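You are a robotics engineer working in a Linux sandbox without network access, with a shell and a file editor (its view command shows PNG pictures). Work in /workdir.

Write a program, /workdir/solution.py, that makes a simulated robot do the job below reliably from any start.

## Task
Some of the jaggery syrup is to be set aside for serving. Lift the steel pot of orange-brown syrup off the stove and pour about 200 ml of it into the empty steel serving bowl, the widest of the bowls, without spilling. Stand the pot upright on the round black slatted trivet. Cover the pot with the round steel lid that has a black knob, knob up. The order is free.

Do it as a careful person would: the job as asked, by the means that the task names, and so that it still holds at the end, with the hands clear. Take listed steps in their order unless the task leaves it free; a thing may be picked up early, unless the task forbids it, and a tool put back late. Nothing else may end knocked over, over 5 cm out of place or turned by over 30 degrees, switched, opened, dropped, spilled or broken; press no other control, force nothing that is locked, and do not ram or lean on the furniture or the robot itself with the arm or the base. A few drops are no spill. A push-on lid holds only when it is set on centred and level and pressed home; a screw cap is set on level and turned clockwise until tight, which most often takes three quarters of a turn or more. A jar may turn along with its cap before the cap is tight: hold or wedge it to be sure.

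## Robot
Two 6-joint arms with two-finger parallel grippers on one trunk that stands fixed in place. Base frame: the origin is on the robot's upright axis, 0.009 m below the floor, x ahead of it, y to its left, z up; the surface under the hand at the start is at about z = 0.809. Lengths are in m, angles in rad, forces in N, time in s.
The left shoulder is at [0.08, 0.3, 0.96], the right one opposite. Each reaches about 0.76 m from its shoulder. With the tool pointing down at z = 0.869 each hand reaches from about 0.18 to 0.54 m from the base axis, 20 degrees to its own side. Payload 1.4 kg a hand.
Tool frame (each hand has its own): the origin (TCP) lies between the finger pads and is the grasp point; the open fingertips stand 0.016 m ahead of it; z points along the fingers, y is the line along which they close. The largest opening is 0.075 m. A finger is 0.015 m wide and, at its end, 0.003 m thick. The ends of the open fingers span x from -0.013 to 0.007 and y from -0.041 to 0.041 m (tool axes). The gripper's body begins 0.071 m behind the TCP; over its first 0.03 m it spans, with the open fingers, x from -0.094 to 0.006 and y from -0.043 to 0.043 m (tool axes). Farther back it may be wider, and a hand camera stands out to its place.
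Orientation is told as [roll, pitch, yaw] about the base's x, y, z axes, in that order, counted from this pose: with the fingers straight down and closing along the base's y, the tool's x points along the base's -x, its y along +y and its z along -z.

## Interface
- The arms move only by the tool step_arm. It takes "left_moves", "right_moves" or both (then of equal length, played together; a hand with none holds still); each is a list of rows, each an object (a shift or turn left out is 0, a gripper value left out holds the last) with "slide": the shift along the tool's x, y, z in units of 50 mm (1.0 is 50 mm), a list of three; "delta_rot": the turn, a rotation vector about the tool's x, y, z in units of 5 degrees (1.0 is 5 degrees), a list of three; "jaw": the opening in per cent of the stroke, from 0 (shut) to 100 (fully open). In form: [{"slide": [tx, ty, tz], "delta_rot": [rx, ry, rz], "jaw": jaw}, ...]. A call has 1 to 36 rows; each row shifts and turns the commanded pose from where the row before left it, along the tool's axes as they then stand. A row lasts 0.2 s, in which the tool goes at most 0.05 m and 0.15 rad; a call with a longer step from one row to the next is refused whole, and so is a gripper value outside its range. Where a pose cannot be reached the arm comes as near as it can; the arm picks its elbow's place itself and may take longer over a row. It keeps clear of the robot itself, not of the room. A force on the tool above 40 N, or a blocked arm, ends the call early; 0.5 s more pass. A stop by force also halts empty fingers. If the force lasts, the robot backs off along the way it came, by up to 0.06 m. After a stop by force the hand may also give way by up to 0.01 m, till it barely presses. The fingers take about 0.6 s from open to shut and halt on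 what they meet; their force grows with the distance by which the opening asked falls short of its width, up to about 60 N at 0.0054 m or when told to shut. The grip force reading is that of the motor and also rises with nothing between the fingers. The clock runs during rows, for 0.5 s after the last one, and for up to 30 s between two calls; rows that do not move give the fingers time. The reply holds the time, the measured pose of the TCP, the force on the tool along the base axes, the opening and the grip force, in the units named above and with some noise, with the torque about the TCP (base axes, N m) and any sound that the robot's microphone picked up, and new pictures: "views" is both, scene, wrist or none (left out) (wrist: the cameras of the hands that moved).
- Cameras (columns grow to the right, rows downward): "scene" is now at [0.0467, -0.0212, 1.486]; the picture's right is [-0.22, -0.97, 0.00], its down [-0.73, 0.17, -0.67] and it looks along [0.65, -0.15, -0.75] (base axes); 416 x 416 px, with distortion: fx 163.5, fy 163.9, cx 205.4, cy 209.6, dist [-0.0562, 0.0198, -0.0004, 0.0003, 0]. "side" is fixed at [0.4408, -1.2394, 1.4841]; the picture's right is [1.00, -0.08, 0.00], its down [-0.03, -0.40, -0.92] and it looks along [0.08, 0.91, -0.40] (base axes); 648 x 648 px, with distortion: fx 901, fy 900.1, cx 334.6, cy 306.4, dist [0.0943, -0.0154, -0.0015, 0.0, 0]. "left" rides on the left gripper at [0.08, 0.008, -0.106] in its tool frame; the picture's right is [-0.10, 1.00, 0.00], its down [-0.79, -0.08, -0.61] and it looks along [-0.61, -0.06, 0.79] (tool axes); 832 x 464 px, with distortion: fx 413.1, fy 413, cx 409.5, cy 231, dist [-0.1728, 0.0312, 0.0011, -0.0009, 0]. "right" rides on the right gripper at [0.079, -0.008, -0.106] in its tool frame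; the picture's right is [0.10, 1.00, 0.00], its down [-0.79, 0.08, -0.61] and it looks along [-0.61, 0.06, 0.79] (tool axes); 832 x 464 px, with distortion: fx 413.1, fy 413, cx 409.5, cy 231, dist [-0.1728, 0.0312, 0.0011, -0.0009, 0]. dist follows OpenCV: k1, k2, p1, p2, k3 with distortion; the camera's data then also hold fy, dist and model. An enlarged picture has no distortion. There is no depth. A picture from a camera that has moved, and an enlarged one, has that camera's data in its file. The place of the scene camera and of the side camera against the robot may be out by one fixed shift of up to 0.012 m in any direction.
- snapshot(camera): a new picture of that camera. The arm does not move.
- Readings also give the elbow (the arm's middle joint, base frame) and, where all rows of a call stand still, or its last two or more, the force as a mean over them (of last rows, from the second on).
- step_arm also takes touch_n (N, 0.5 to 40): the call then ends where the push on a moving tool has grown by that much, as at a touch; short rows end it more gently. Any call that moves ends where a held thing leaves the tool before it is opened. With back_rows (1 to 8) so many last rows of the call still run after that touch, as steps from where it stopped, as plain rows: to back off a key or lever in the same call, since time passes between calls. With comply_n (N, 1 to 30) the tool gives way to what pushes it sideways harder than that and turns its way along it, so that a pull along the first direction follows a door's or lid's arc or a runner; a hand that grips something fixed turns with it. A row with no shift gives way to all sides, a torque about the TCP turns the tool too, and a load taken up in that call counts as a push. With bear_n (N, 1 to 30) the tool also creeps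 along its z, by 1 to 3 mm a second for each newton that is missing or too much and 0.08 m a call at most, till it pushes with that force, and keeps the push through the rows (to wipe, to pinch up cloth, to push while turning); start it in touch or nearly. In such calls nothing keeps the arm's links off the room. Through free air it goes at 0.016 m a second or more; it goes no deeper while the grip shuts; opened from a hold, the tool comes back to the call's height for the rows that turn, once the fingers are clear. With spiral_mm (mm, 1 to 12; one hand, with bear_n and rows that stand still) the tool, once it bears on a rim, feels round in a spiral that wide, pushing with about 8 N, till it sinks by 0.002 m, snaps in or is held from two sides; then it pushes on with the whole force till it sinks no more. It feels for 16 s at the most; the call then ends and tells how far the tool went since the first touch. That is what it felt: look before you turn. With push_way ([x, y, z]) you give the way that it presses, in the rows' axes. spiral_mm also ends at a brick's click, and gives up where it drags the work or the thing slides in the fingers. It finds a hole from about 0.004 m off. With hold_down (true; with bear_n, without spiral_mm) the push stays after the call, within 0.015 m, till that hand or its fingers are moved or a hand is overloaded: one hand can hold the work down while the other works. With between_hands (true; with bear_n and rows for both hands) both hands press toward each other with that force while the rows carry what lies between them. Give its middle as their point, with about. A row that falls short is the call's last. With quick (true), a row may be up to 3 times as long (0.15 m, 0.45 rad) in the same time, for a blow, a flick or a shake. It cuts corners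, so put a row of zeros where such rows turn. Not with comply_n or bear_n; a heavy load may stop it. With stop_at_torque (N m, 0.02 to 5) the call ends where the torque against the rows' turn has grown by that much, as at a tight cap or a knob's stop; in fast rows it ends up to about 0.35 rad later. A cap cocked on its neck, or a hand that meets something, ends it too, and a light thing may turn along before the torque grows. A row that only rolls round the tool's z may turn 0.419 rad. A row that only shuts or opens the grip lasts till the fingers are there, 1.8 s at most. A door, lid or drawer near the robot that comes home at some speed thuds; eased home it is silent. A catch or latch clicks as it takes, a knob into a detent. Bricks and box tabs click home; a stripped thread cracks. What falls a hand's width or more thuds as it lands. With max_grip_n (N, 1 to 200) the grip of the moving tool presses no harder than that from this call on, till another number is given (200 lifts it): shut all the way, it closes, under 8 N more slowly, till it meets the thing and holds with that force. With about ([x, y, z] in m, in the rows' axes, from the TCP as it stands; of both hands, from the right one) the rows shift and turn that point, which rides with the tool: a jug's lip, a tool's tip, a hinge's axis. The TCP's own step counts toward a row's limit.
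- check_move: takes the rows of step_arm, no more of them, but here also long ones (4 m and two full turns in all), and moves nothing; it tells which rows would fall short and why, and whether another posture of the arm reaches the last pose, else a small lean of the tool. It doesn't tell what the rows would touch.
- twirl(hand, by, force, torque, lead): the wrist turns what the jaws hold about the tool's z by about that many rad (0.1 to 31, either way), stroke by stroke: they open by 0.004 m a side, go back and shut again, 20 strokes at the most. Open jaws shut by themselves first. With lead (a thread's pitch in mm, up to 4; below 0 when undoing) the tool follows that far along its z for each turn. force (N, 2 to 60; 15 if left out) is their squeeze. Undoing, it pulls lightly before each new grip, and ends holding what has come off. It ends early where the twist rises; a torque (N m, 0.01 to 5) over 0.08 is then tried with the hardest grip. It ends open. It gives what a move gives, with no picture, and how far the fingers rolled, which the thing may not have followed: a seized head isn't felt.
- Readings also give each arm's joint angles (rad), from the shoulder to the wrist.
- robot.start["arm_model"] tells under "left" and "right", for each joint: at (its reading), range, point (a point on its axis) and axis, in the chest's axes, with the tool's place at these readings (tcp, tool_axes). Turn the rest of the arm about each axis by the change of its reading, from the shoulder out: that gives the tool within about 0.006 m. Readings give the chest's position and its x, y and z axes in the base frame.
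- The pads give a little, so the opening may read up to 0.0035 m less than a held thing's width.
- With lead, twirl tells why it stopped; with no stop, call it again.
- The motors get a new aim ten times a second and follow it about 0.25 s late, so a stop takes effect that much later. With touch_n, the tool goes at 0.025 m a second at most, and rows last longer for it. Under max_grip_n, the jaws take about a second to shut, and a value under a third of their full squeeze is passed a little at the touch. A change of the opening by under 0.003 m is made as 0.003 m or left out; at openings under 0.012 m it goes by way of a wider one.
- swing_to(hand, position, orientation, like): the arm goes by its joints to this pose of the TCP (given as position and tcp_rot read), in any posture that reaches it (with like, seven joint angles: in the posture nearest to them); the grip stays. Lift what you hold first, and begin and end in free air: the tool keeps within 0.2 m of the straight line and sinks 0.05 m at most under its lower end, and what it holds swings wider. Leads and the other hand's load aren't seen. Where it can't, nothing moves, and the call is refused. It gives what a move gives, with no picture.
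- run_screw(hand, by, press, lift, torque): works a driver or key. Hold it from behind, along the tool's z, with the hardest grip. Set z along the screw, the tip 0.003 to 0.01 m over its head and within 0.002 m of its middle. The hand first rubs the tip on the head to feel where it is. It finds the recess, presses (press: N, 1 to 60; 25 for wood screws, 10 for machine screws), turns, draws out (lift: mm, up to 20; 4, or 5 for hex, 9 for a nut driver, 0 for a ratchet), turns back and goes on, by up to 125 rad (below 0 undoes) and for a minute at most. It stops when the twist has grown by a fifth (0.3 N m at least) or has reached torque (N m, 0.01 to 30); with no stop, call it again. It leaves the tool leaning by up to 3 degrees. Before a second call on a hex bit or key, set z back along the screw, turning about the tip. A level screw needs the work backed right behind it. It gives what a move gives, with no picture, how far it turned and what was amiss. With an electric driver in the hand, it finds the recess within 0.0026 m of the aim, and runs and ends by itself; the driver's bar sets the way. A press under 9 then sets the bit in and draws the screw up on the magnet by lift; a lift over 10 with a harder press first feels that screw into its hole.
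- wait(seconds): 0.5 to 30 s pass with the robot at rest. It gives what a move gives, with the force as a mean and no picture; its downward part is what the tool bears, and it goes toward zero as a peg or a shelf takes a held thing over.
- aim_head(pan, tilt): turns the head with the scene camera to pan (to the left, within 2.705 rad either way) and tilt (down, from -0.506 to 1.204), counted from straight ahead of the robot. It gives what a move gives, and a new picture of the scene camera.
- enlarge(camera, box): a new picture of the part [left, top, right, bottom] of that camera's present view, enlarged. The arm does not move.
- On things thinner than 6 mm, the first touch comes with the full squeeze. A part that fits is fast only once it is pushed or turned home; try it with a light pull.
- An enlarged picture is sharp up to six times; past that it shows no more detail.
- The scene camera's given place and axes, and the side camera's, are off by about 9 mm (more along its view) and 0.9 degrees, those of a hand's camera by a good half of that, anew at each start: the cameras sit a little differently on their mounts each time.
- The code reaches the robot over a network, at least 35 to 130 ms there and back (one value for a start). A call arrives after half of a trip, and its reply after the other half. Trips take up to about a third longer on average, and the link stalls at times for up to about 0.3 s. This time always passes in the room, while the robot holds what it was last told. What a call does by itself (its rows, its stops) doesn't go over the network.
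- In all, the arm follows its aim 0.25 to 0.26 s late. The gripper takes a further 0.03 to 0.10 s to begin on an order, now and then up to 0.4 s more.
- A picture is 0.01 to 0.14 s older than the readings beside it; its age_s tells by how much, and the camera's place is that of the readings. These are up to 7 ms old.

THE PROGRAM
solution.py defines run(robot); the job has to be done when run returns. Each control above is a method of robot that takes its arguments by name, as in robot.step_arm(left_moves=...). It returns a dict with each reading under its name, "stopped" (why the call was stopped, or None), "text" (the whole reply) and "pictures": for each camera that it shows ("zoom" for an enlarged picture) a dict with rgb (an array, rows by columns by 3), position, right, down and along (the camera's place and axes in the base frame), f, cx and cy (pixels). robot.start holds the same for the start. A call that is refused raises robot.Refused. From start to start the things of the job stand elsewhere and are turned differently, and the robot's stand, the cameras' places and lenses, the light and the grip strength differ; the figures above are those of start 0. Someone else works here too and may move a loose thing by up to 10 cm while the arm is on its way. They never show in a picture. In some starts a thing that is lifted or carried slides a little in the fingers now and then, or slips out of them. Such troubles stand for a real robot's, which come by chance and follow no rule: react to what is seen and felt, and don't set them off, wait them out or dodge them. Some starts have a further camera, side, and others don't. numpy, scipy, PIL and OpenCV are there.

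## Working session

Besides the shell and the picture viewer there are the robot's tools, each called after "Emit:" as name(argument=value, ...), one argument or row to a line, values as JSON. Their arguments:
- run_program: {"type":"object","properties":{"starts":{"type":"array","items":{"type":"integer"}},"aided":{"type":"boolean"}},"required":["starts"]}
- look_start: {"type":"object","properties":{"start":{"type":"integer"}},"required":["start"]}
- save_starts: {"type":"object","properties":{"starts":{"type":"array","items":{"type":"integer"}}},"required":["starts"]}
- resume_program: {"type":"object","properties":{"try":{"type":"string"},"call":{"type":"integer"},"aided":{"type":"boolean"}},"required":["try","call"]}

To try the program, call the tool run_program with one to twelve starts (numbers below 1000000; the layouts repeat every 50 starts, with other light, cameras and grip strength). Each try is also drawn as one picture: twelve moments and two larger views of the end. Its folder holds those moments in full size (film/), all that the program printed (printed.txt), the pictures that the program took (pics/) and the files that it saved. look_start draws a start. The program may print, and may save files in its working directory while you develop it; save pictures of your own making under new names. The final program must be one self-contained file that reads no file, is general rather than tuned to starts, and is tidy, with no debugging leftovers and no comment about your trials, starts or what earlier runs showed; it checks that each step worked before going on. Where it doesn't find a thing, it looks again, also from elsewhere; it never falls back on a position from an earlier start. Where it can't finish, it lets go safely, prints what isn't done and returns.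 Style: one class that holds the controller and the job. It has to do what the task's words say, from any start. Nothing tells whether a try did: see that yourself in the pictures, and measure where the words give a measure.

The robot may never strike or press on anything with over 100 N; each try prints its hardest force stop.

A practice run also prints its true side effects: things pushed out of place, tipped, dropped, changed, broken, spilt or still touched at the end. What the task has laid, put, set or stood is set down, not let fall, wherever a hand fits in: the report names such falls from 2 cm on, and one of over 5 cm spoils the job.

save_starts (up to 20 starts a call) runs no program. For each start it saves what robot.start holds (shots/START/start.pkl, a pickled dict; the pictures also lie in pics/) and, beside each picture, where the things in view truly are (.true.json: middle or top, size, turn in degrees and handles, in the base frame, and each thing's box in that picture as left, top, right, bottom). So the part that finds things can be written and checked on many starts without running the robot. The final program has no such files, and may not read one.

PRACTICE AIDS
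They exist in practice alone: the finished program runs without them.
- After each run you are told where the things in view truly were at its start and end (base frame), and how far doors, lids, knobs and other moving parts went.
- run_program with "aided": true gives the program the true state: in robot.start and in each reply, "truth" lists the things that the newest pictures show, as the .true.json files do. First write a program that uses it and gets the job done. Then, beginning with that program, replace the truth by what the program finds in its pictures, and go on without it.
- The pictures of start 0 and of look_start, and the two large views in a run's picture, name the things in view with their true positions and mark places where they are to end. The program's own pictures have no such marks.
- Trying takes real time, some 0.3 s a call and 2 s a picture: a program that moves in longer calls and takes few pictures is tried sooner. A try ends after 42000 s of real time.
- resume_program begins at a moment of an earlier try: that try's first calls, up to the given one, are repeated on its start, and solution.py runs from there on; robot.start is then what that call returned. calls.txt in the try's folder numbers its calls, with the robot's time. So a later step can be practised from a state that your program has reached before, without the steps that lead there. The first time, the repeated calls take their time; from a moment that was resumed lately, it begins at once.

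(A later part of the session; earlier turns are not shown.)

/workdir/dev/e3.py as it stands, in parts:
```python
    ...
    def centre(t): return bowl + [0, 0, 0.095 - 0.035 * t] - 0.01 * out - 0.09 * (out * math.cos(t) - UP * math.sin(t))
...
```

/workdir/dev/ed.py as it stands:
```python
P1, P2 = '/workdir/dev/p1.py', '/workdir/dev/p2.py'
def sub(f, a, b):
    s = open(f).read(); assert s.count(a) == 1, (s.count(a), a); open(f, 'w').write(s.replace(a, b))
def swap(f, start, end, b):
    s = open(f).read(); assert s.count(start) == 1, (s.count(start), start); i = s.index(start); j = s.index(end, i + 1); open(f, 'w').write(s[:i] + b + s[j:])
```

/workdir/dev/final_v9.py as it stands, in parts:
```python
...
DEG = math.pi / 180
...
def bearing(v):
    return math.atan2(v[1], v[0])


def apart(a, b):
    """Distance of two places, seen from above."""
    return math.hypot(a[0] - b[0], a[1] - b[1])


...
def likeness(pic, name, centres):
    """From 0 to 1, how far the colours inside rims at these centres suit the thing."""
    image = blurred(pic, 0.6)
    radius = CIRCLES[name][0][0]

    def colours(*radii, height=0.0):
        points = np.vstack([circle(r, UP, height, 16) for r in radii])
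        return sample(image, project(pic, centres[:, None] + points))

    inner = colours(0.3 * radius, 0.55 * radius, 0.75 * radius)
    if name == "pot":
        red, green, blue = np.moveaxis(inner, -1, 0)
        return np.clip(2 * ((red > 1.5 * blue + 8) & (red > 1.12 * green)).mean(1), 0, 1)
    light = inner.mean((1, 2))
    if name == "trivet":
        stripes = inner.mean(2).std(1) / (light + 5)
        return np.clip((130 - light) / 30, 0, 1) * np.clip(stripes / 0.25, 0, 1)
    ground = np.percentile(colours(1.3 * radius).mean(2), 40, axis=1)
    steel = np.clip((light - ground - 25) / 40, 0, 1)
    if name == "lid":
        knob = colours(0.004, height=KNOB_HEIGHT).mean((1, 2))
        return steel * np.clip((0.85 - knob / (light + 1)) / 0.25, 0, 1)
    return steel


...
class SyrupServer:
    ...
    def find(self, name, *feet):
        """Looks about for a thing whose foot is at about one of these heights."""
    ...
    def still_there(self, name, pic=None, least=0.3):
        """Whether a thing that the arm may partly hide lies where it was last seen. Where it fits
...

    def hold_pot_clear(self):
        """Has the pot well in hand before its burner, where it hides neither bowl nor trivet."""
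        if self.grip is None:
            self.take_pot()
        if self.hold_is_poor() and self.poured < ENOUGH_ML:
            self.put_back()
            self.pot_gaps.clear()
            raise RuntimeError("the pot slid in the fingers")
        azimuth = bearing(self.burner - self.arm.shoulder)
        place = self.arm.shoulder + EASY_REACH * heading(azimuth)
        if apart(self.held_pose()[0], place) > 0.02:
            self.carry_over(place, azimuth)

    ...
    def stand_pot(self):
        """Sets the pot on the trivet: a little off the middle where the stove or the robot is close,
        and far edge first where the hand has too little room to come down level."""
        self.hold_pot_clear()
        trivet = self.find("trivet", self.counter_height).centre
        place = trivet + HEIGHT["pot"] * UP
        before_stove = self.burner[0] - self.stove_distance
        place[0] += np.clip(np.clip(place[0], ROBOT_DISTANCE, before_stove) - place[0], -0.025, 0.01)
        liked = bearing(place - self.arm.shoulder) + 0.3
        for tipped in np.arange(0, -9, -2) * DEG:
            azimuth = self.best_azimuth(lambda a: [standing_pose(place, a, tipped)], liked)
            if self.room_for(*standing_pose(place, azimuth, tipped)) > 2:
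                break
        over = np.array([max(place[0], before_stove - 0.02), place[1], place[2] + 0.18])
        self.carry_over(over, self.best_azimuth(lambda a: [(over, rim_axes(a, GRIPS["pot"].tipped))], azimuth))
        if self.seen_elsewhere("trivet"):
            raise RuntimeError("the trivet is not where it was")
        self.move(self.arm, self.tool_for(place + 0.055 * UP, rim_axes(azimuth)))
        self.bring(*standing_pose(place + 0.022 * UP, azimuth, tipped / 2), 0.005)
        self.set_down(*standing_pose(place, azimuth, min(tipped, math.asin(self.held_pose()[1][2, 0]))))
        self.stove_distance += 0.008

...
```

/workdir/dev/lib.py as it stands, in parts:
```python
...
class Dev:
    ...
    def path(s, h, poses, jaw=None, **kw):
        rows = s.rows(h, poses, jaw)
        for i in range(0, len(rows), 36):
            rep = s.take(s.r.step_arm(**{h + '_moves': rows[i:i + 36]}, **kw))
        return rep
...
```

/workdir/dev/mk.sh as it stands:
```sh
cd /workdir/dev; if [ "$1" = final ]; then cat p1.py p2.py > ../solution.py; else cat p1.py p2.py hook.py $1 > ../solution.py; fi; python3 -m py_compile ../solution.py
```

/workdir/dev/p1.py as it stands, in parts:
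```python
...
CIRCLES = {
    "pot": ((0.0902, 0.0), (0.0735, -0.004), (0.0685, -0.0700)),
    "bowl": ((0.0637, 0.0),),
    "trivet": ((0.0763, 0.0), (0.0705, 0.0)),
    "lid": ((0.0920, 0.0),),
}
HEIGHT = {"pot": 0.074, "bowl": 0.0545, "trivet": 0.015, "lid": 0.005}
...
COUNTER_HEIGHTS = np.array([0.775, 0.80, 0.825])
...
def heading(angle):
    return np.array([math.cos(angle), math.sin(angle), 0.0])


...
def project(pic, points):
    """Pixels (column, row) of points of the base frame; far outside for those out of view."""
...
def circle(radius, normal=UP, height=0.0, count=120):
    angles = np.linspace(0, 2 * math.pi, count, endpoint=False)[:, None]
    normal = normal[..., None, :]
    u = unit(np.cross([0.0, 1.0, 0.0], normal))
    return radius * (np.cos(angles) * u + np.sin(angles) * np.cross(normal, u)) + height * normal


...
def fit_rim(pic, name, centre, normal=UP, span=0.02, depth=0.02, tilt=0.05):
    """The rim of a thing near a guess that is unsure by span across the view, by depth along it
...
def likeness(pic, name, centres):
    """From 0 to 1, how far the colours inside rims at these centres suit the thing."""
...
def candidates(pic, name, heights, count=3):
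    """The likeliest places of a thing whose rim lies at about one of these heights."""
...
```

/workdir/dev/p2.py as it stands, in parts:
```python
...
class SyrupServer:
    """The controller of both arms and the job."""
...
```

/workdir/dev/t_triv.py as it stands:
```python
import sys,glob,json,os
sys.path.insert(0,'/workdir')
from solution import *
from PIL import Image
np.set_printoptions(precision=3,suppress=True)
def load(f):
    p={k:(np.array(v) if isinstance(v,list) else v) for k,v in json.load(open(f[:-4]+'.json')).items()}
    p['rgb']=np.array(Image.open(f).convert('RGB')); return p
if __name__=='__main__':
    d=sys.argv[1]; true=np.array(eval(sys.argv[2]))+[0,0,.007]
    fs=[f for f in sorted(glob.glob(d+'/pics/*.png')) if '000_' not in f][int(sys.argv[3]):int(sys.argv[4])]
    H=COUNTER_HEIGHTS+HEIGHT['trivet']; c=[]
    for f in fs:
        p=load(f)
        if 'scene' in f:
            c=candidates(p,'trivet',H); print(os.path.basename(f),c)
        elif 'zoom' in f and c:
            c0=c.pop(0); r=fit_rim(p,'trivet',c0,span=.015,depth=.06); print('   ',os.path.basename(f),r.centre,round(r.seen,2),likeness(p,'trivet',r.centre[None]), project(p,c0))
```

View /tmp/m.png

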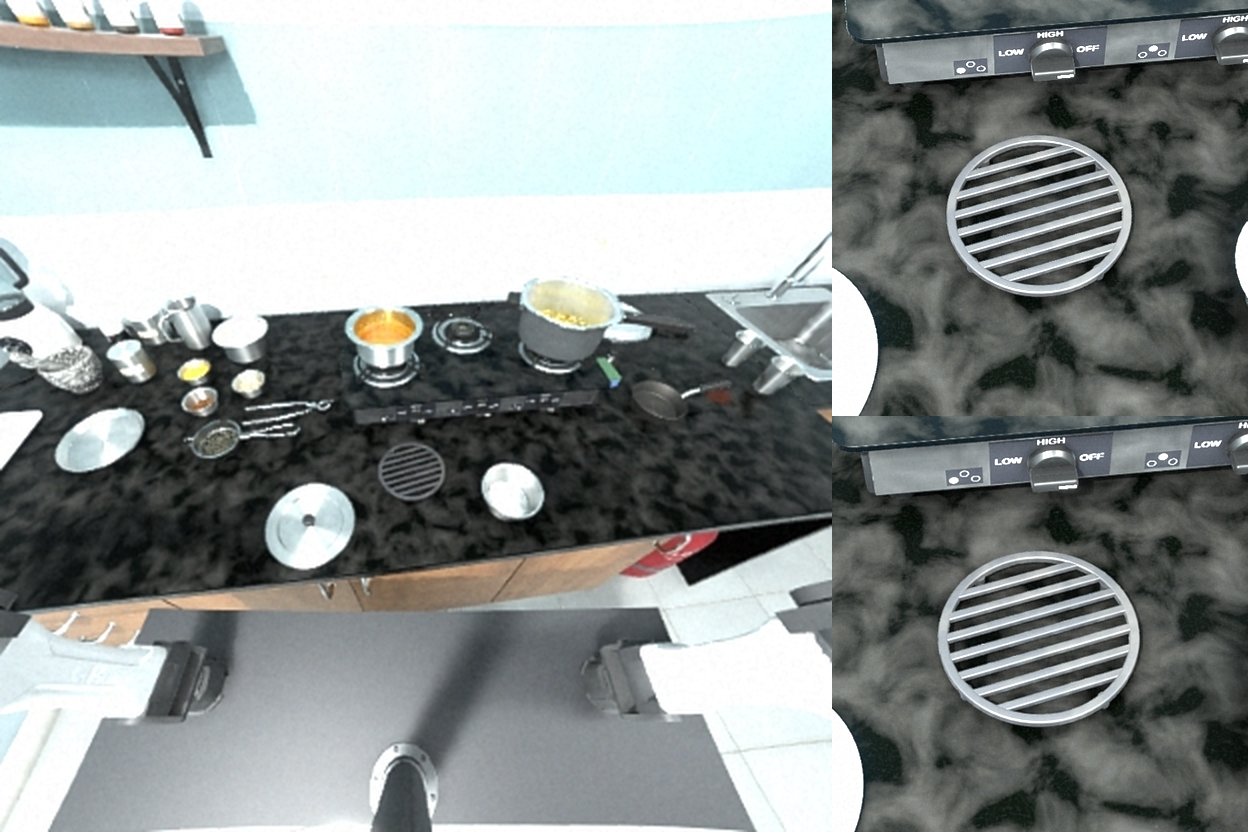

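```bash
cd /workdir; nproc; ls shots | wc -l; cat > dev/t_like.py <<'E'
import sys,glob,pickle,os
sys.path.insert(0,'/workdir/dev')
from t_triv import *
out=[]
for f in sorted(glob.glob('runs/0[2-4]*/f*.pkl')):
    try: D=pickle.load(open(f,'rb'))
    except Exception: continue
    if D['k'].get('depth')!=0.06: continue
    out.append(dict(f=f,name=D['name'],centre=D['r'].centre,seen=D['r'].seen,pic=D['pic']))
for d in sorted(glob.glob('runs/05*')):
    fs=[f for f in sorted(glob.glob(d+'/pics/*.png')) if '000_' not in f]
    sc=[i for i,f in enumerate(fs) if 'scene' in f]
    jobs=list(zip(('bowl','lid','trivet','pot'),sc))[:3 if d.endswith('45') else 4]
    if d.endswith('46'): jobs+=[('trivet',i) for i in sc[5:10]+sc[15:16]]
    elif not d.endswith(('45','38')): jobs+=[('trivet',sc[5]),('pot',sc[6]),('lid',sc[-1])]
    for k,(name,i) in enumerate(jobs):
        H=COUNTER_HEIGHTS+HEIGHT[name]+(.145 if name=='pot' and k==3 else .015 if name=='pot' else .089 if name=='lid' and k>3 else 0)
        c=candidates(load(fs[i]),name,H)[0]; p=load(fs[i+1]); r=fit_rim(p,name,c,span=.015,depth=.06)
        out.append(dict(f=fs[i+1],name=name,centre=r.centre,seen=r.seen,pic=p))
pickle.dump(out,open('/tmp/like.pkl','wb'))
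for name in HEIGHT:
    L=sorted((round(float(likeness(o['pic'],name,o['centre'][None])[0]),2),round(float(o['seen']),2),o['f'][5:]) for o in out if o['name']==name and o['seen']>.6)
    print(name,len(L),L[:12])
    print('  low seen',sorted((round(float(o['seen']),2),o['f'][5:]) for o in out if o['name']==name and o['seen']>.4)[:8])
E
timeout 570 python3 dev/t_like.py
```

```text
2
70
pot 458 [(0.0, 0.73, '026_start77/f115_pot.pkl'), (0.0, 0.75, '026_start77/f111_pot.pkl'), (0.0, 0.81, '026_start77/f099_pot.pkl'), (0.0, 0.81, '026_start77/f103_pot.pkl'), (0.0, 0.99, '026_start68/f228_pot.pkl'), (0.0, 0.99, '026_start68/f262_pot.pkl'), (0.21, 0.88, '026_start77/f101_pot.pkl'), (0.21, 0.88, '042_start178/f095_pot.pkl'), (0.21, 0.94, '022_start21/f050_pot.pkl'), (0.25, 0.88, '026_start77/f097_pot.pkl'), (0.29, 0.86, '026_start77/f109_pot.pkl'), (0.29, 0.86, '026_start77/f113_pot.pkl')]
  low seen [(0.4, '045_start65/f017_pot.pkl'), (0.4, '045_start65/f177_pot.pkl'), (0.41, '026_start68/f166_pot.pkl'), (0.41, '026_start68/f170_pot.pkl'), (0.41, '026_start68/f174_pot.pkl'), (0.41, '045_start65/f046_pot.pkl'), (0.41, '045_start65/f122_pot.pkl'), (0.41, '045_start65/f139_pot.pkl')]
bowl 106 [(1.0, 0.61, '042_start65/f151_bowl.pkl'), (1.0, 0.92, '020_start20/f006_bowl.pkl'), (1.0, 0.92, '022_start20/f006_bowl.pkl'), (1.0, 0.92, '025_start20/f006_bowl.pkl'), (1.0, 0.93, '052_start45/pics/007_zoom.png'), (1.0, 0.93, '052_start48/pics/007_zoom.png'), (1.0, 0.94, '032_start13/f006_bowl.pkl'), (1.0, 0.94, '032_start61/f006_bowl.pkl'), (1.0, 0.95, '020_start13/f006_bowl.pkl'), (1.0, 0.95, '026_start61/f006_bowl.pkl'), (1.0, 0.95, '026_start62/f006_bowl.pkl'), (1.0, 0.95, '042_start70/f006_bowl.pkl')]
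  low seen [(0.55, '042_start65/f138_bowl.pkl'), (0.58, '042_start65/f134_bowl.pkl'), (0.58, '042_start65/f142_bowl.pkl'), (0.58, '042_start65/f146_bowl.pkl'), (0.59, '042_start65/f130_bowl.pkl'), (0.61, '042_start65/f151_bowl.pkl'), (0.92, '020_start20/f006_bowl.pkl'), (0.92, '022_start20/f006_bowl.pkl')]
trivet 250 [(0.11, 0.99, '052_start45/pics/011_zoom.png'), (0.31, 0.79, '041_start171/f081_trivet.pkl'), (0.39, 0.79, '026_start68/f106_trivet.pkl'), (0.39, 0.79, '026_start68/f110_trivet.pkl'), (0.4, 0.76, '049_start122/f141_trivet.pkl'), (0.4, 0.97, '052_start40/pics/089_zoom.png'), (0.4, 0.98, '051_start36/pics/091_zoom.png'), (0.41, 0.77, '026_start68/f082_trivet.pkl'), (0.41, 0.77, '026_start68/f086_trivet.pkl'), (0.46, 0.98, '052_start47/pics/089_zoom.png'), (0.5, 0.89, '051_start37/pics/105_zoom.png'), (0.51, 0.97, '052_start41/pics/095_zoom.png')]
  low seen [(0.55, '026_start68/f114_trivet.pkl'), (0.56, '026_start68/f090_trivet.pkl'), (0.61, '038_start21/f078_trivet.pkl'), (0.61, '042_start69/f074_trivet.pkl'), (0.68, '050_start30/pics/097_zoom.png'), (0.69, '032_start72/f079_trivet.pkl'), (0.72, '048_start115/f082_trivet.pkl'), (0.74, '049_start121/f081_trivet.pkl')]
lid 313 [(1.0, 0.78, '020_start17/f142_lid.pkl'), (1.0, 0.86, '025_start19/f113_lid.pkl'), (1.0, 0.86, '026_start72/f131_lid.pkl'), (1.0, 0.86, '051_start37/pics/186_zoom.png'), (1.0, 0.87, '032_start13/f136_lid.pkl'), (1.0, 0.87, '041_start171/f133_lid.pkl'), (1.0, 0.87, '049_start121/f112_lid.pkl'), (1.0, 0.87, '049_start121/f114_lid.pkl'), (1.0, 0.87, '051_start39/pics/151_zoom.png'), (1.0, 0.88, '020_start13/f140_lid.pkl'), (1.0, 0.88, '020_start9/f142_lid.pkl'), (1.0, 0.88, '026_start62/f135_lid.pkl')]
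  low seen [(0.78, '020_start17/f142_lid.pkl'), (0.86, '025_start19/f113_lid.pkl'), (0.86, '026_start72/f131_lid.pkl'), (0.86, '051_start37/pics/186_zoom.png'), (0.87, '032_start13/f136_lid.pkl'), (0.87, '041_start171/f133_lid.pkl'), (0.87, '049_start121/f112_lid.pkl'), (0.87, '049_start121/f114_lid.pkl')]
```

```bash
cd /workdir; cat > dev/t_like2.py <<'E'
import sys,pickle
sys.path.insert(0,'/workdir/dev')
from t_triv import *
from PIL import ImageDraw
out=pickle.load(open('/tmp/like.pkl','rb'))
def tile(o,txt):
    im=Image.fromarray(np.asarray(o['pic']['rgb'],dtype=np.uint8)); d=ImageDraw.Draw(im)
    for u,v in project(o['pic'],o['centre']+circle(CIRCLES[o['name']][0][0],count=24)): d.ellipse([u-2,v-2,u+2,v+2],fill='lime')
    im=im.resize((220,220)); ImageDraw.Draw(im).text((2,2),txt,fill='red'); return im
if __name__=='__main__':
  for o in out: o['l']=float(likeness(o['pic'],o['name'],o['centre'][None])[0])
  T=[]
  for name,n in (('pot',14),('trivet',7)):
    seen=set()
    for o in sorted((o for o in out if o['name']==name and o['seen']>.6),key=lambda o:o['l']):
        k=o['f'].split('/')[1]
        if k in seen or len(seen)>=n: continue
        seen.add(k); T.append(tile(o,f"{k} l{o['l']:.2f} s{o['seen']:.2f}"))
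  T+=[tile(o,f"46 {o['f'][-12:]} l{o['l']:.2f} s{o['seen']:.2f}") for o in out if '052_start46' in o['f'] and o['name']=='trivet']
  M=Image.new('RGB',(220*7,220*4))
  for i,t in enumerate(T): M.paste(t,(220*(i%7),220*(i//7)))
  M.save('/tmp/m.png')
E
python3 dev/t_like2.py; python3 dev/t_triv.py runs/052_start46 "[.483,.059,.807]" 4 6;  python3 - <<'E'
import glob
fs=[f for f in sorted(glob.glob('/workdir/runs/052_start46/pics/*.png')) if '000_' not in f]
print([i for i,f in enumerate(fs) if 'scene' in f])
E
```

```text
010_scene.png [array([0.47, 0.04, 0.84]), array([0.56 , 0.328, 0.84 ]), array([0.506, 0.04 , 0.79 ])]
    011_zoom.png [0.501 0.042 0.792] 0.94 [1.] [206.719 205.587]
[0, 2, 4, 6, 8, 39, 43, 47, 51, 55, 59, 63, 67, 71, 75, 79, 86, 88, 90, 99]
```

View /tmp/m.png

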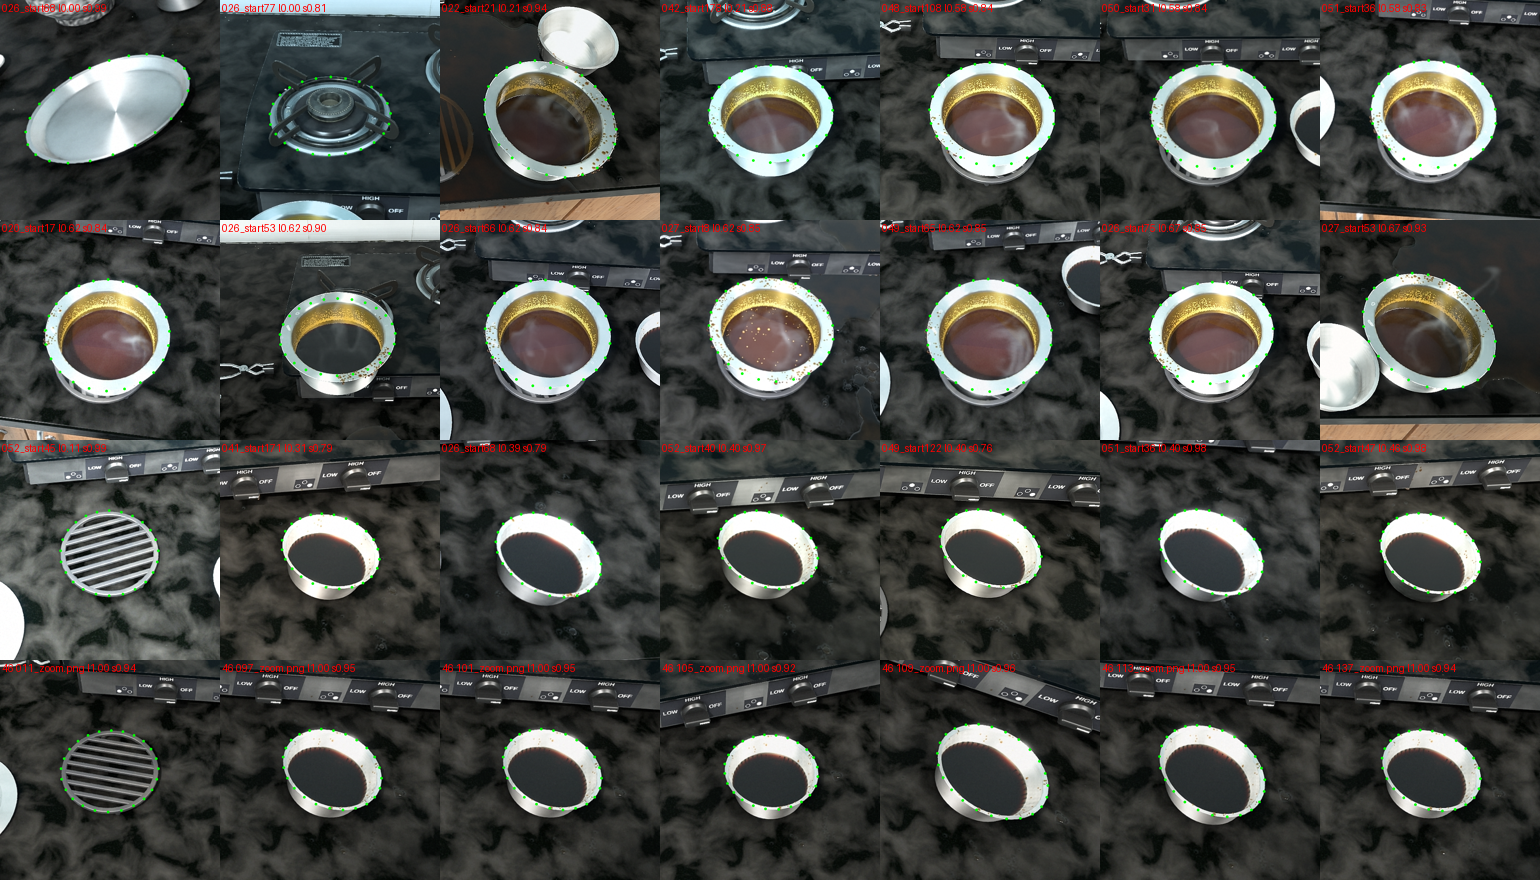

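```bash
cd /workdir; python3 - <<'E'
import glob
from PIL import Image
fs=[f for f in sorted(glob.glob('/workdir/runs/052_start46/pics/*.png')) if '000_' not in f]
M=Image.new('RGB',(416*4,832))
for r,i in enumerate((39,79)):
    for c in range(4): M.paste(Image.open(fs[i+c]).resize((416,416)),(416*c,416*r))
M.save('/tmp/m.png')
E
sed -n '74,83p;120,127p' runs/052_start46/calls.txt | tr '\n' ';'
```

```text
74 100.0 s step_arm;75 102.2 s step_arm;76 107.0 s step_arm;77 107.1 s enlarge;78 107.4 s enlarge;79 107.6 s enlarge;80 109.2 s step_arm;81 109.3 s enlarge;82 110.6 s aim_head;83 110.9 s enlarge;120 132.3 s enlarge;121 132.6 s enlarge;122 134.0 s aim_head;123 134.4 s enlarge;124 134.7 s enlarge;125 138.4 s step_arm;126 138.5 s enlarge;127 138.8 s enlarge;
```

View /tmp/m.png

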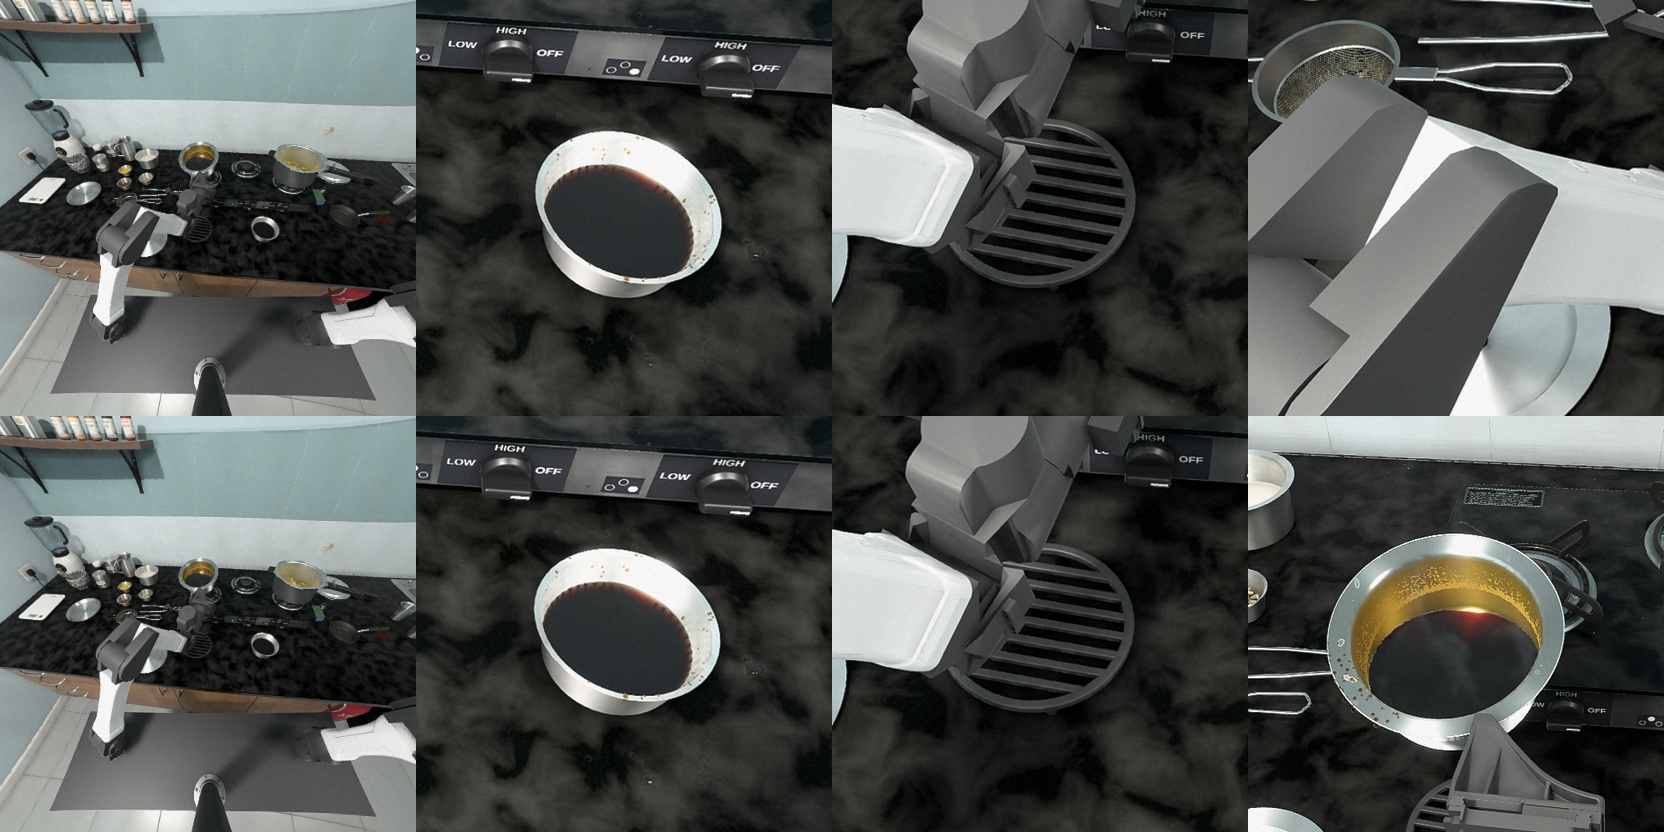

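```bash
cd /workdir; cat > /tmp/e.py <<'E'
import sys; sys.path.insert(0,'/workdir/dev')
from ed import *
sub(P1,'''        return np.clip(2 * ((red > 1.5 * blue + 8) & (red > 1.12 * green)).mean(1), 0, 1)
    light = inner.mean((1, 2))
    if name == "trivet":
        stripes = inner.mean(2).std(1) / (light + 5)
        return np.clip((130 - light) / 30, 0, 1) * np.clip(stripes / 0.25, 0, 1)
    ground = np.percentile(colours(1.3 * radius).mean(2), 40, axis=1)
''','''        return np.clip(4 * ((red > 1.5 * blue + 8) & (red > 1.12 * green)).mean(1), 0, 1)
    light = inner.mean((1, 2))
    ground = np.percentile(colours(1.3 * radius).mean(2), 40, axis=1)
    if name == "trivet":
        stripes = inner.mean(2).std(1) / (light + 5)
        return np.clip((1.5 * ground + 85 - light) / 30, 0, 1) * np.clip(stripes / 0.25, 0, 1)
''')
sub(P2,'''    def hold_pot_clear(self):
        """Has the pot well in hand before its burner, where it hides neither bowl nor trivet."""
''','''    def hold_pot_clear(self, aside=0.0):
        """Has the pot well in hand before its burner, or this angle to the left, off bowl and trivet."""
''')
sub(P2,'''        azimuth = bearing(self.burner - self.arm.shoulder)
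''','''        azimuth = bearing(self.burner - self.arm.shoulder) + aside
''')
sub(P2,'''        trivet = self.find("trivet", self.counter_height).centre
''','''        if not self.still_there("trivet", least=0.5):
            self.hold_pot_clear(aside=18 * DEG * (self.arm.hand == "left"))
            self.find("trivet", self.counter_height)
        trivet = self.things["trivet"].centre
''')
E
python3 /tmp/e.py; sh dev/mk.sh final; cat > dev/t_like3.py <<'E'
import sys,pickle
sys.path.insert(0,'/workdir/dev')
from t_triv import *
import importlib.util
sp=importlib.util.spec_from_file_location('old','/workdir/dev/final_v9.py'); old=importlib.util.module_from_spec(sp); sp.loader.exec_module(old)
out=pickle.load(open('/tmp/like.pkl','rb'))
for name in HEIGHT:
    good=[o for o in out if o['name']==name and o['seen']>.8 and int(o['f'][5:8])>=32 and (name!='trivet' or o['centre'][2]>.765)]
    for g in (.5,.7,1,1.4,1.8):
        L=sorted(round(float(likeness({**o['pic'],'rgb':np.clip(o['pic']['rgb']*float(g),0,255)},name,o['centre'][None])[0]),2) for o in good)
        print(name,len(good),'gain',g,L[:6])
for d in sorted(glob.glob('runs/05*')):
    p=load([f for f in sorted(glob.glob(d+'/pics/*scene.png'))][1]); r=[]
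    for name in ('trivet','pot'):
        H=COUNTER_HEIGHTS+HEIGHT[name]+.145*(name=='pot')
        r.append(round(apart(candidates(p,name,H)[0],old.candidates(p,name,H)[0]),3))
    print(d[-2:],r,end='; ')
E
timeout 570 python3 dev/t_like3.py
```

```text
pot 266 gain 0.5 [0.25, 0.42, 0.75, 0.83, 0.92, 1.0]
pot 266 gain 0.7 [0.33, 0.67, 1.0, 1.0, 1.0, 1.0]
pot 266 gain 1 [0.42, 0.67, 1.0, 1.0, 1.0, 1.0]
pot 266 gain 1.4 [0.17, 0.17, 0.25, 0.25, 0.67, 0.75]
pot 266 gain 1.8 [0.0, 0.0, 0.0, 0.0, 0.67, 0.67]
bowl 57 gain 0.5 [0.3, 0.39, 1.0, 1.0, 1.0, 1.0]
bowl 57 gain 0.7 [0.67, 0.79, 1.0, 1.0, 1.0, 1.0]
bowl 57 gain 1 [1.0, 1.0, 1.0, 1.0, 1.0, 1.0]
bowl 57 gain 1.4 [1.0, 1.0, 1.0, 1.0, 1.0, 1.0]
bowl 57 gain 1.8 [1.0, 1.0, 1.0, 1.0, 1.0, 1.0]
trivet 87 gain 0.5 [1.0, 1.0, 1.0, 1.0, 1.0, 1.0]
trivet 87 gain 0.7 [1.0, 1.0, 1.0, 1.0, 1.0, 1.0]
trivet 87 gain 1 [0.9, 1.0, 1.0, 1.0, 1.0, 1.0]
trivet 87 gain 1.4 [0.13, 1.0, 1.0, 1.0, 1.0, 1.0]
trivet 87 gain 1.8 [0.0, 0.88, 0.97, 1.0, 1.0, 1.0]
lid 177 gain 0.5 [1.0, 1.0, 1.0, 1.0, 1.0, 1.0]
lid 177 gain 0.7 [1.0, 1.0, 1.0, 1.0, 1.0, 1.0]
lid 177 gain 1 [1.0, 1.0, 1.0, 1.0, 1.0, 1.0]
lid 177 gain 1.4 [0.98, 1.0, 1.0, 1.0, 1.0, 1.0]
lid 177 gain 1.8 [0.29, 0.92, 0.93, 0.97, 0.97, 0.98]
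30 [0.0, 0.0]; 31 [0.0, 0.0]; 32 [0.0, 0.0]; 33 [0.0, 0.0]; 34 [0.0, 0.0]; 35 [0.0, 0.0]; 36 [0.0, 0.0]; 37 [0.0, 0.0]; 38 [0.0, 0.0]; 39 [0.0, 0.0]; 40 [0.0, 0.0]; 41 [0.0, 0.0]; 42 [0.0, 0.0]; 43 [0.0, 0.0]; 44 [0.0, 0.0]; 45 [0.0, 0.0]; 46 [0.0, 0.0]; 47 [0.0, 0.0]; 48 [0.0, 0.0]; 49 [0.0, 0.0]; 
```

```bash
cd /workdir; sed -i 's/(1.5 \* ground + 85 - light)/(2.5 * ground + 75 - light)/' dev/p1.py; sh dev/mk.sh final; timeout 570 python3 dev/t_like3.py | grep -v -E '^(pot|bowl|lid)'; echo; cat > /tmp/t.py <<'E'
import sys,pickle
sys.path.insert(0,'/workdir/dev')
from t_triv import *
fs=[f for f in sorted(glob.glob('/workdir/runs/052_start46/pics/*.png')) if '000_' not in f]
c=np.array([.501,.042,.792]); r0=fit_rim(load(fs[5]),'trivet',c,span=.015,depth=.06); p=load(fs[41])
r=fit_rim(p,'trivet',r0.centre,r0.normal,.008,0,0); print('in place',r.seen,apart(r.centre,r0.centre))
bad=0;n=0;mx=0
for d in (.02,.03,.045,.06,.09):
    for a in np.arange(0,6.28,.524):
        g=r0.centre+d*heading(a); r=fit_rim(p,'trivet',g,r0.normal,.008,0,0); off=apart(r.centre,g); n+=1; mx=max(mx,r.seen*(off<.012))
        bad+= not(off>.012 or r.seen<(.5 if off>.002 else .25))
print('wrong places accepted',bad,'of',n,'max seen',mx)
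E
python3 /tmp/t.py; awk 'length>120' solution.py | wc -l
```

```text
trivet 87 gain 0.5 [1.0, 1.0, 1.0, 1.0, 1.0, 1.0]
trivet 87 gain 0.7 [1.0, 1.0, 1.0, 1.0, 1.0, 1.0]
trivet 87 gain 1 [1.0, 1.0, 1.0, 1.0, 1.0, 1.0]
trivet 87 gain 1.4 [0.56, 1.0, 1.0, 1.0, 1.0, 1.0]
trivet 87 gain 1.8 [0.07, 1.0, 1.0, 1.0, 1.0, 1.0]
30 [0.0, 0.0]; 31 [0.0, 0.0]; 32 [0.0, 0.0]; 33 [0.0, 0.0]; 34 [0.0, 0.0]; 35 [0.0, 0.0]; 36 [0.0, 0.0]; 37 [0.0, 0.0]; 38 [0.0, 0.0]; 39 [0.0, 0.0]; 40 [0.0, 0.0]; 41 [0.0, 0.0]; 42 [0.0, 0.0]; 43 [0.0, 0.0]; 44 [0.0, 0.0]; 45 [0.0, 0.0]; 46 [0.0, 0.0]; 47 [0.0, 0.0]; 48 [0.0, 0.0]; 49 [0.0, 0.0]; 

in place 0.5879425096872662 0.00010652152325989599
wrong places accepted 0 of 60 max seen 0.18663385370498478
0
```

```bash
cd /workdir; cp dev/p1.py dev/p1_v10.py; cp dev/p2.py dev/p2_v10.py; cat > dev/exp_aside.py <<'E'
_st = SyrupServer.still_there
def _st2(self, name, pic=None, least=0.3):
    ok = _st(self, name, pic, least)
    if name == 'trivet' and least == 0.5:
        print('!! trivet still there', ok)
        return ok and self.things['trivet'].centre[1] < 0.025
    return ok
SyrupServer.still_there = _st2
E
sh dev/mk.sh exp_aside.py
```

```text
(no output)
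```

Emit:
run_program(
  starts=[45,46],
  aided=true,
)

```text
start 45: the program ran to its end; ended at 190 s after 129 calls; force stops 0; side effects: none; picture: runs/053_start45/film.png
truly, at the start (base frame, m): steel pot middle [0.736, 0.051, 0.985], turned -83.0 degrees; steel serving bowl middle [0.393, -0.225, 0.83], turned 42.0 degrees; trivet middle [0.468, -0.014, 0.81], turned -72.0 degrees; steel pot lid middle [0.34, 0.2, 0.816], turned -89.0 degrees; wire strainer middle [0.54, 0.394, 0.827], turned -80.0 degrees; right burner knob middle [0.632, -0.353, 0.858], turned to 0.0 degrees (shut 0.0, open 170.0); rear burner knob middle [0.613, -0.189, 0.858], turned to 0.0 degrees (shut 0.0, open 170.0); pot tongs middle [0.651, 0.31, 0.808], turned -75.0 degrees; tongs arm middle [0.671, 0.301, 0.81], turned to 9.0 degrees (shut 0.0, open 32.0); left burner knob middle [0.594, -0.025, 0.858], turned to 0.0 degrees (shut 0.0, open 170.0); small steel bowl middle [0.738, 0.439, 0.822], turned -83.0 degrees; small steel bowl middle [0.669, 0.552, 0.822], turned -83.0 degrees; pan support middle [0.787, -0.396, 0.927], turned -83.0 degrees; burner head middle [0.787, -0.396, 0.92], turned -83.0 degrees; pressure cooker middle [0.77, -0.457, 1.006], turned -105.0 degrees; burner head middle [0.736, 0.051, 0.92], turned -83.0 degrees
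truly, at the end (base frame, m): steel pot middle [0.47, -0.016, 0.855], turned -73.0 degrees; steel serving bowl middle [0.393, -0.225, 0.83], turned 42.0 degrees; trivet middle [0.468, -0.014, 0.81], turned -72.0 degrees; steel pot lid middle [0.467, -0.017, 0.901], turned -108.0 degrees
truly, parts that move: right burner knob turns from 0 (shut) to 170 (open) degrees: 0 at the start, 0 to 0 on the way, 0 at the end; rear burner knob turns from 0 (shut) to 170 (open) degrees: 0 at the start, 0 to 0 on the way, 0 at the end; tongs arm turns from 0 (shut) to 32 (open) degrees: 9 at the start, 9 to 9 on the way, 9 at the end; left burner knob turns from 0 (shut) to 170 (open) degrees: 0 at the start, 0 to 0 on the way, 0 at the end; left vessel cupboard door turns from 0 (shut) to 108 (open) degrees: 0 at the start, 0 to 0 on the way, 0 at the end
!! trivet still there True
Done: about 195 ml are in the bowl, and the covered pot stands on the trivet.

start 46: the program ran to its end; ended at 234 s after 155 calls; force stops 0; side effects: none; picture: runs/053_start46/film.png
truly, at the start (base frame, m): steel pot middle [0.76, 0.014, 0.981], turned -95.0 degrees; steel serving bowl middle [0.459, -0.262, 0.826], turned 118.0 degrees; trivet middle [0.483, 0.059, 0.807], turned -101.0 degrees; steel pot lid middle [0.428, 0.292, 0.813], turned -169.0 degrees; rear burner knob middle [0.59, -0.196, 0.854], turned to 0.0 degrees (shut 0.0, open 170.0); wire strainer middle [0.639, 0.39, 0.823], turned -92.0 degrees; left burner knob middle [0.606, -0.031, 0.854], turned to 0.0 degrees (shut 0.0, open 170.0); pot tongs middle [0.731, 0.285, 0.805], turned -87.0 degrees; pan support middle [0.717, -0.434, 0.923], turned -95.0 degrees; burner head middle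 [0.717, -0.434, 0.917], turned -95.0 degrees; tongs arm middle [0.749, 0.271, 0.806], turned to 9.0 degrees (shut 0.0, open 32.0); pressure cooker middle [0.688, -0.49, 1.002], turned -117.0 degrees; sponge middle [0.69, -0.617, 0.815]
truly, at the end (base frame, m): steel pot middle [0.485, 0.059, 0.851], turned -57.0 degrees; steel serving bowl middle [0.459, -0.262, 0.826], turned 118.0 degrees; trivet middle [0.483, 0.059, 0.807], turned -101.0 degrees; steel pot lid middle [0.484, 0.059, 0.898], turned 143.0 degrees
truly, parts that move: rear burner knob turns from 0 (shut) to 170 (open) degrees: 0 at the start, 0 to 0 on the way, 0 at the end; left burner knob turns from 0 (shut) to 170 (open) degrees: 0 at the start, 0 to 0 on the way, 0 at the end; tongs arm turns from 0 (shut) to 32 (open) degrees: 9 at the start, 9 to 9 on the way, 9 at the end; right burner knob turns from 0 (shut) to 170 (open) degrees: 0 at the start, 0 to 0 on the way, 0 at the end; left vessel cupboard door turns from 0 (shut) to 108 (open) degrees: 0 at the start, 0 to 0 on the way, 0 at the end
!! trivet still there True
   !! 120 step_arm stopped in row 14 (left hand): the held thing left the tool; the commanded pose is now the measured one ['heard: thud']
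XX cover_pot RuntimeError('the load left the fingers')
Done: about 200 ml are in the bowl, and the covered pot stands on the trivet.
```

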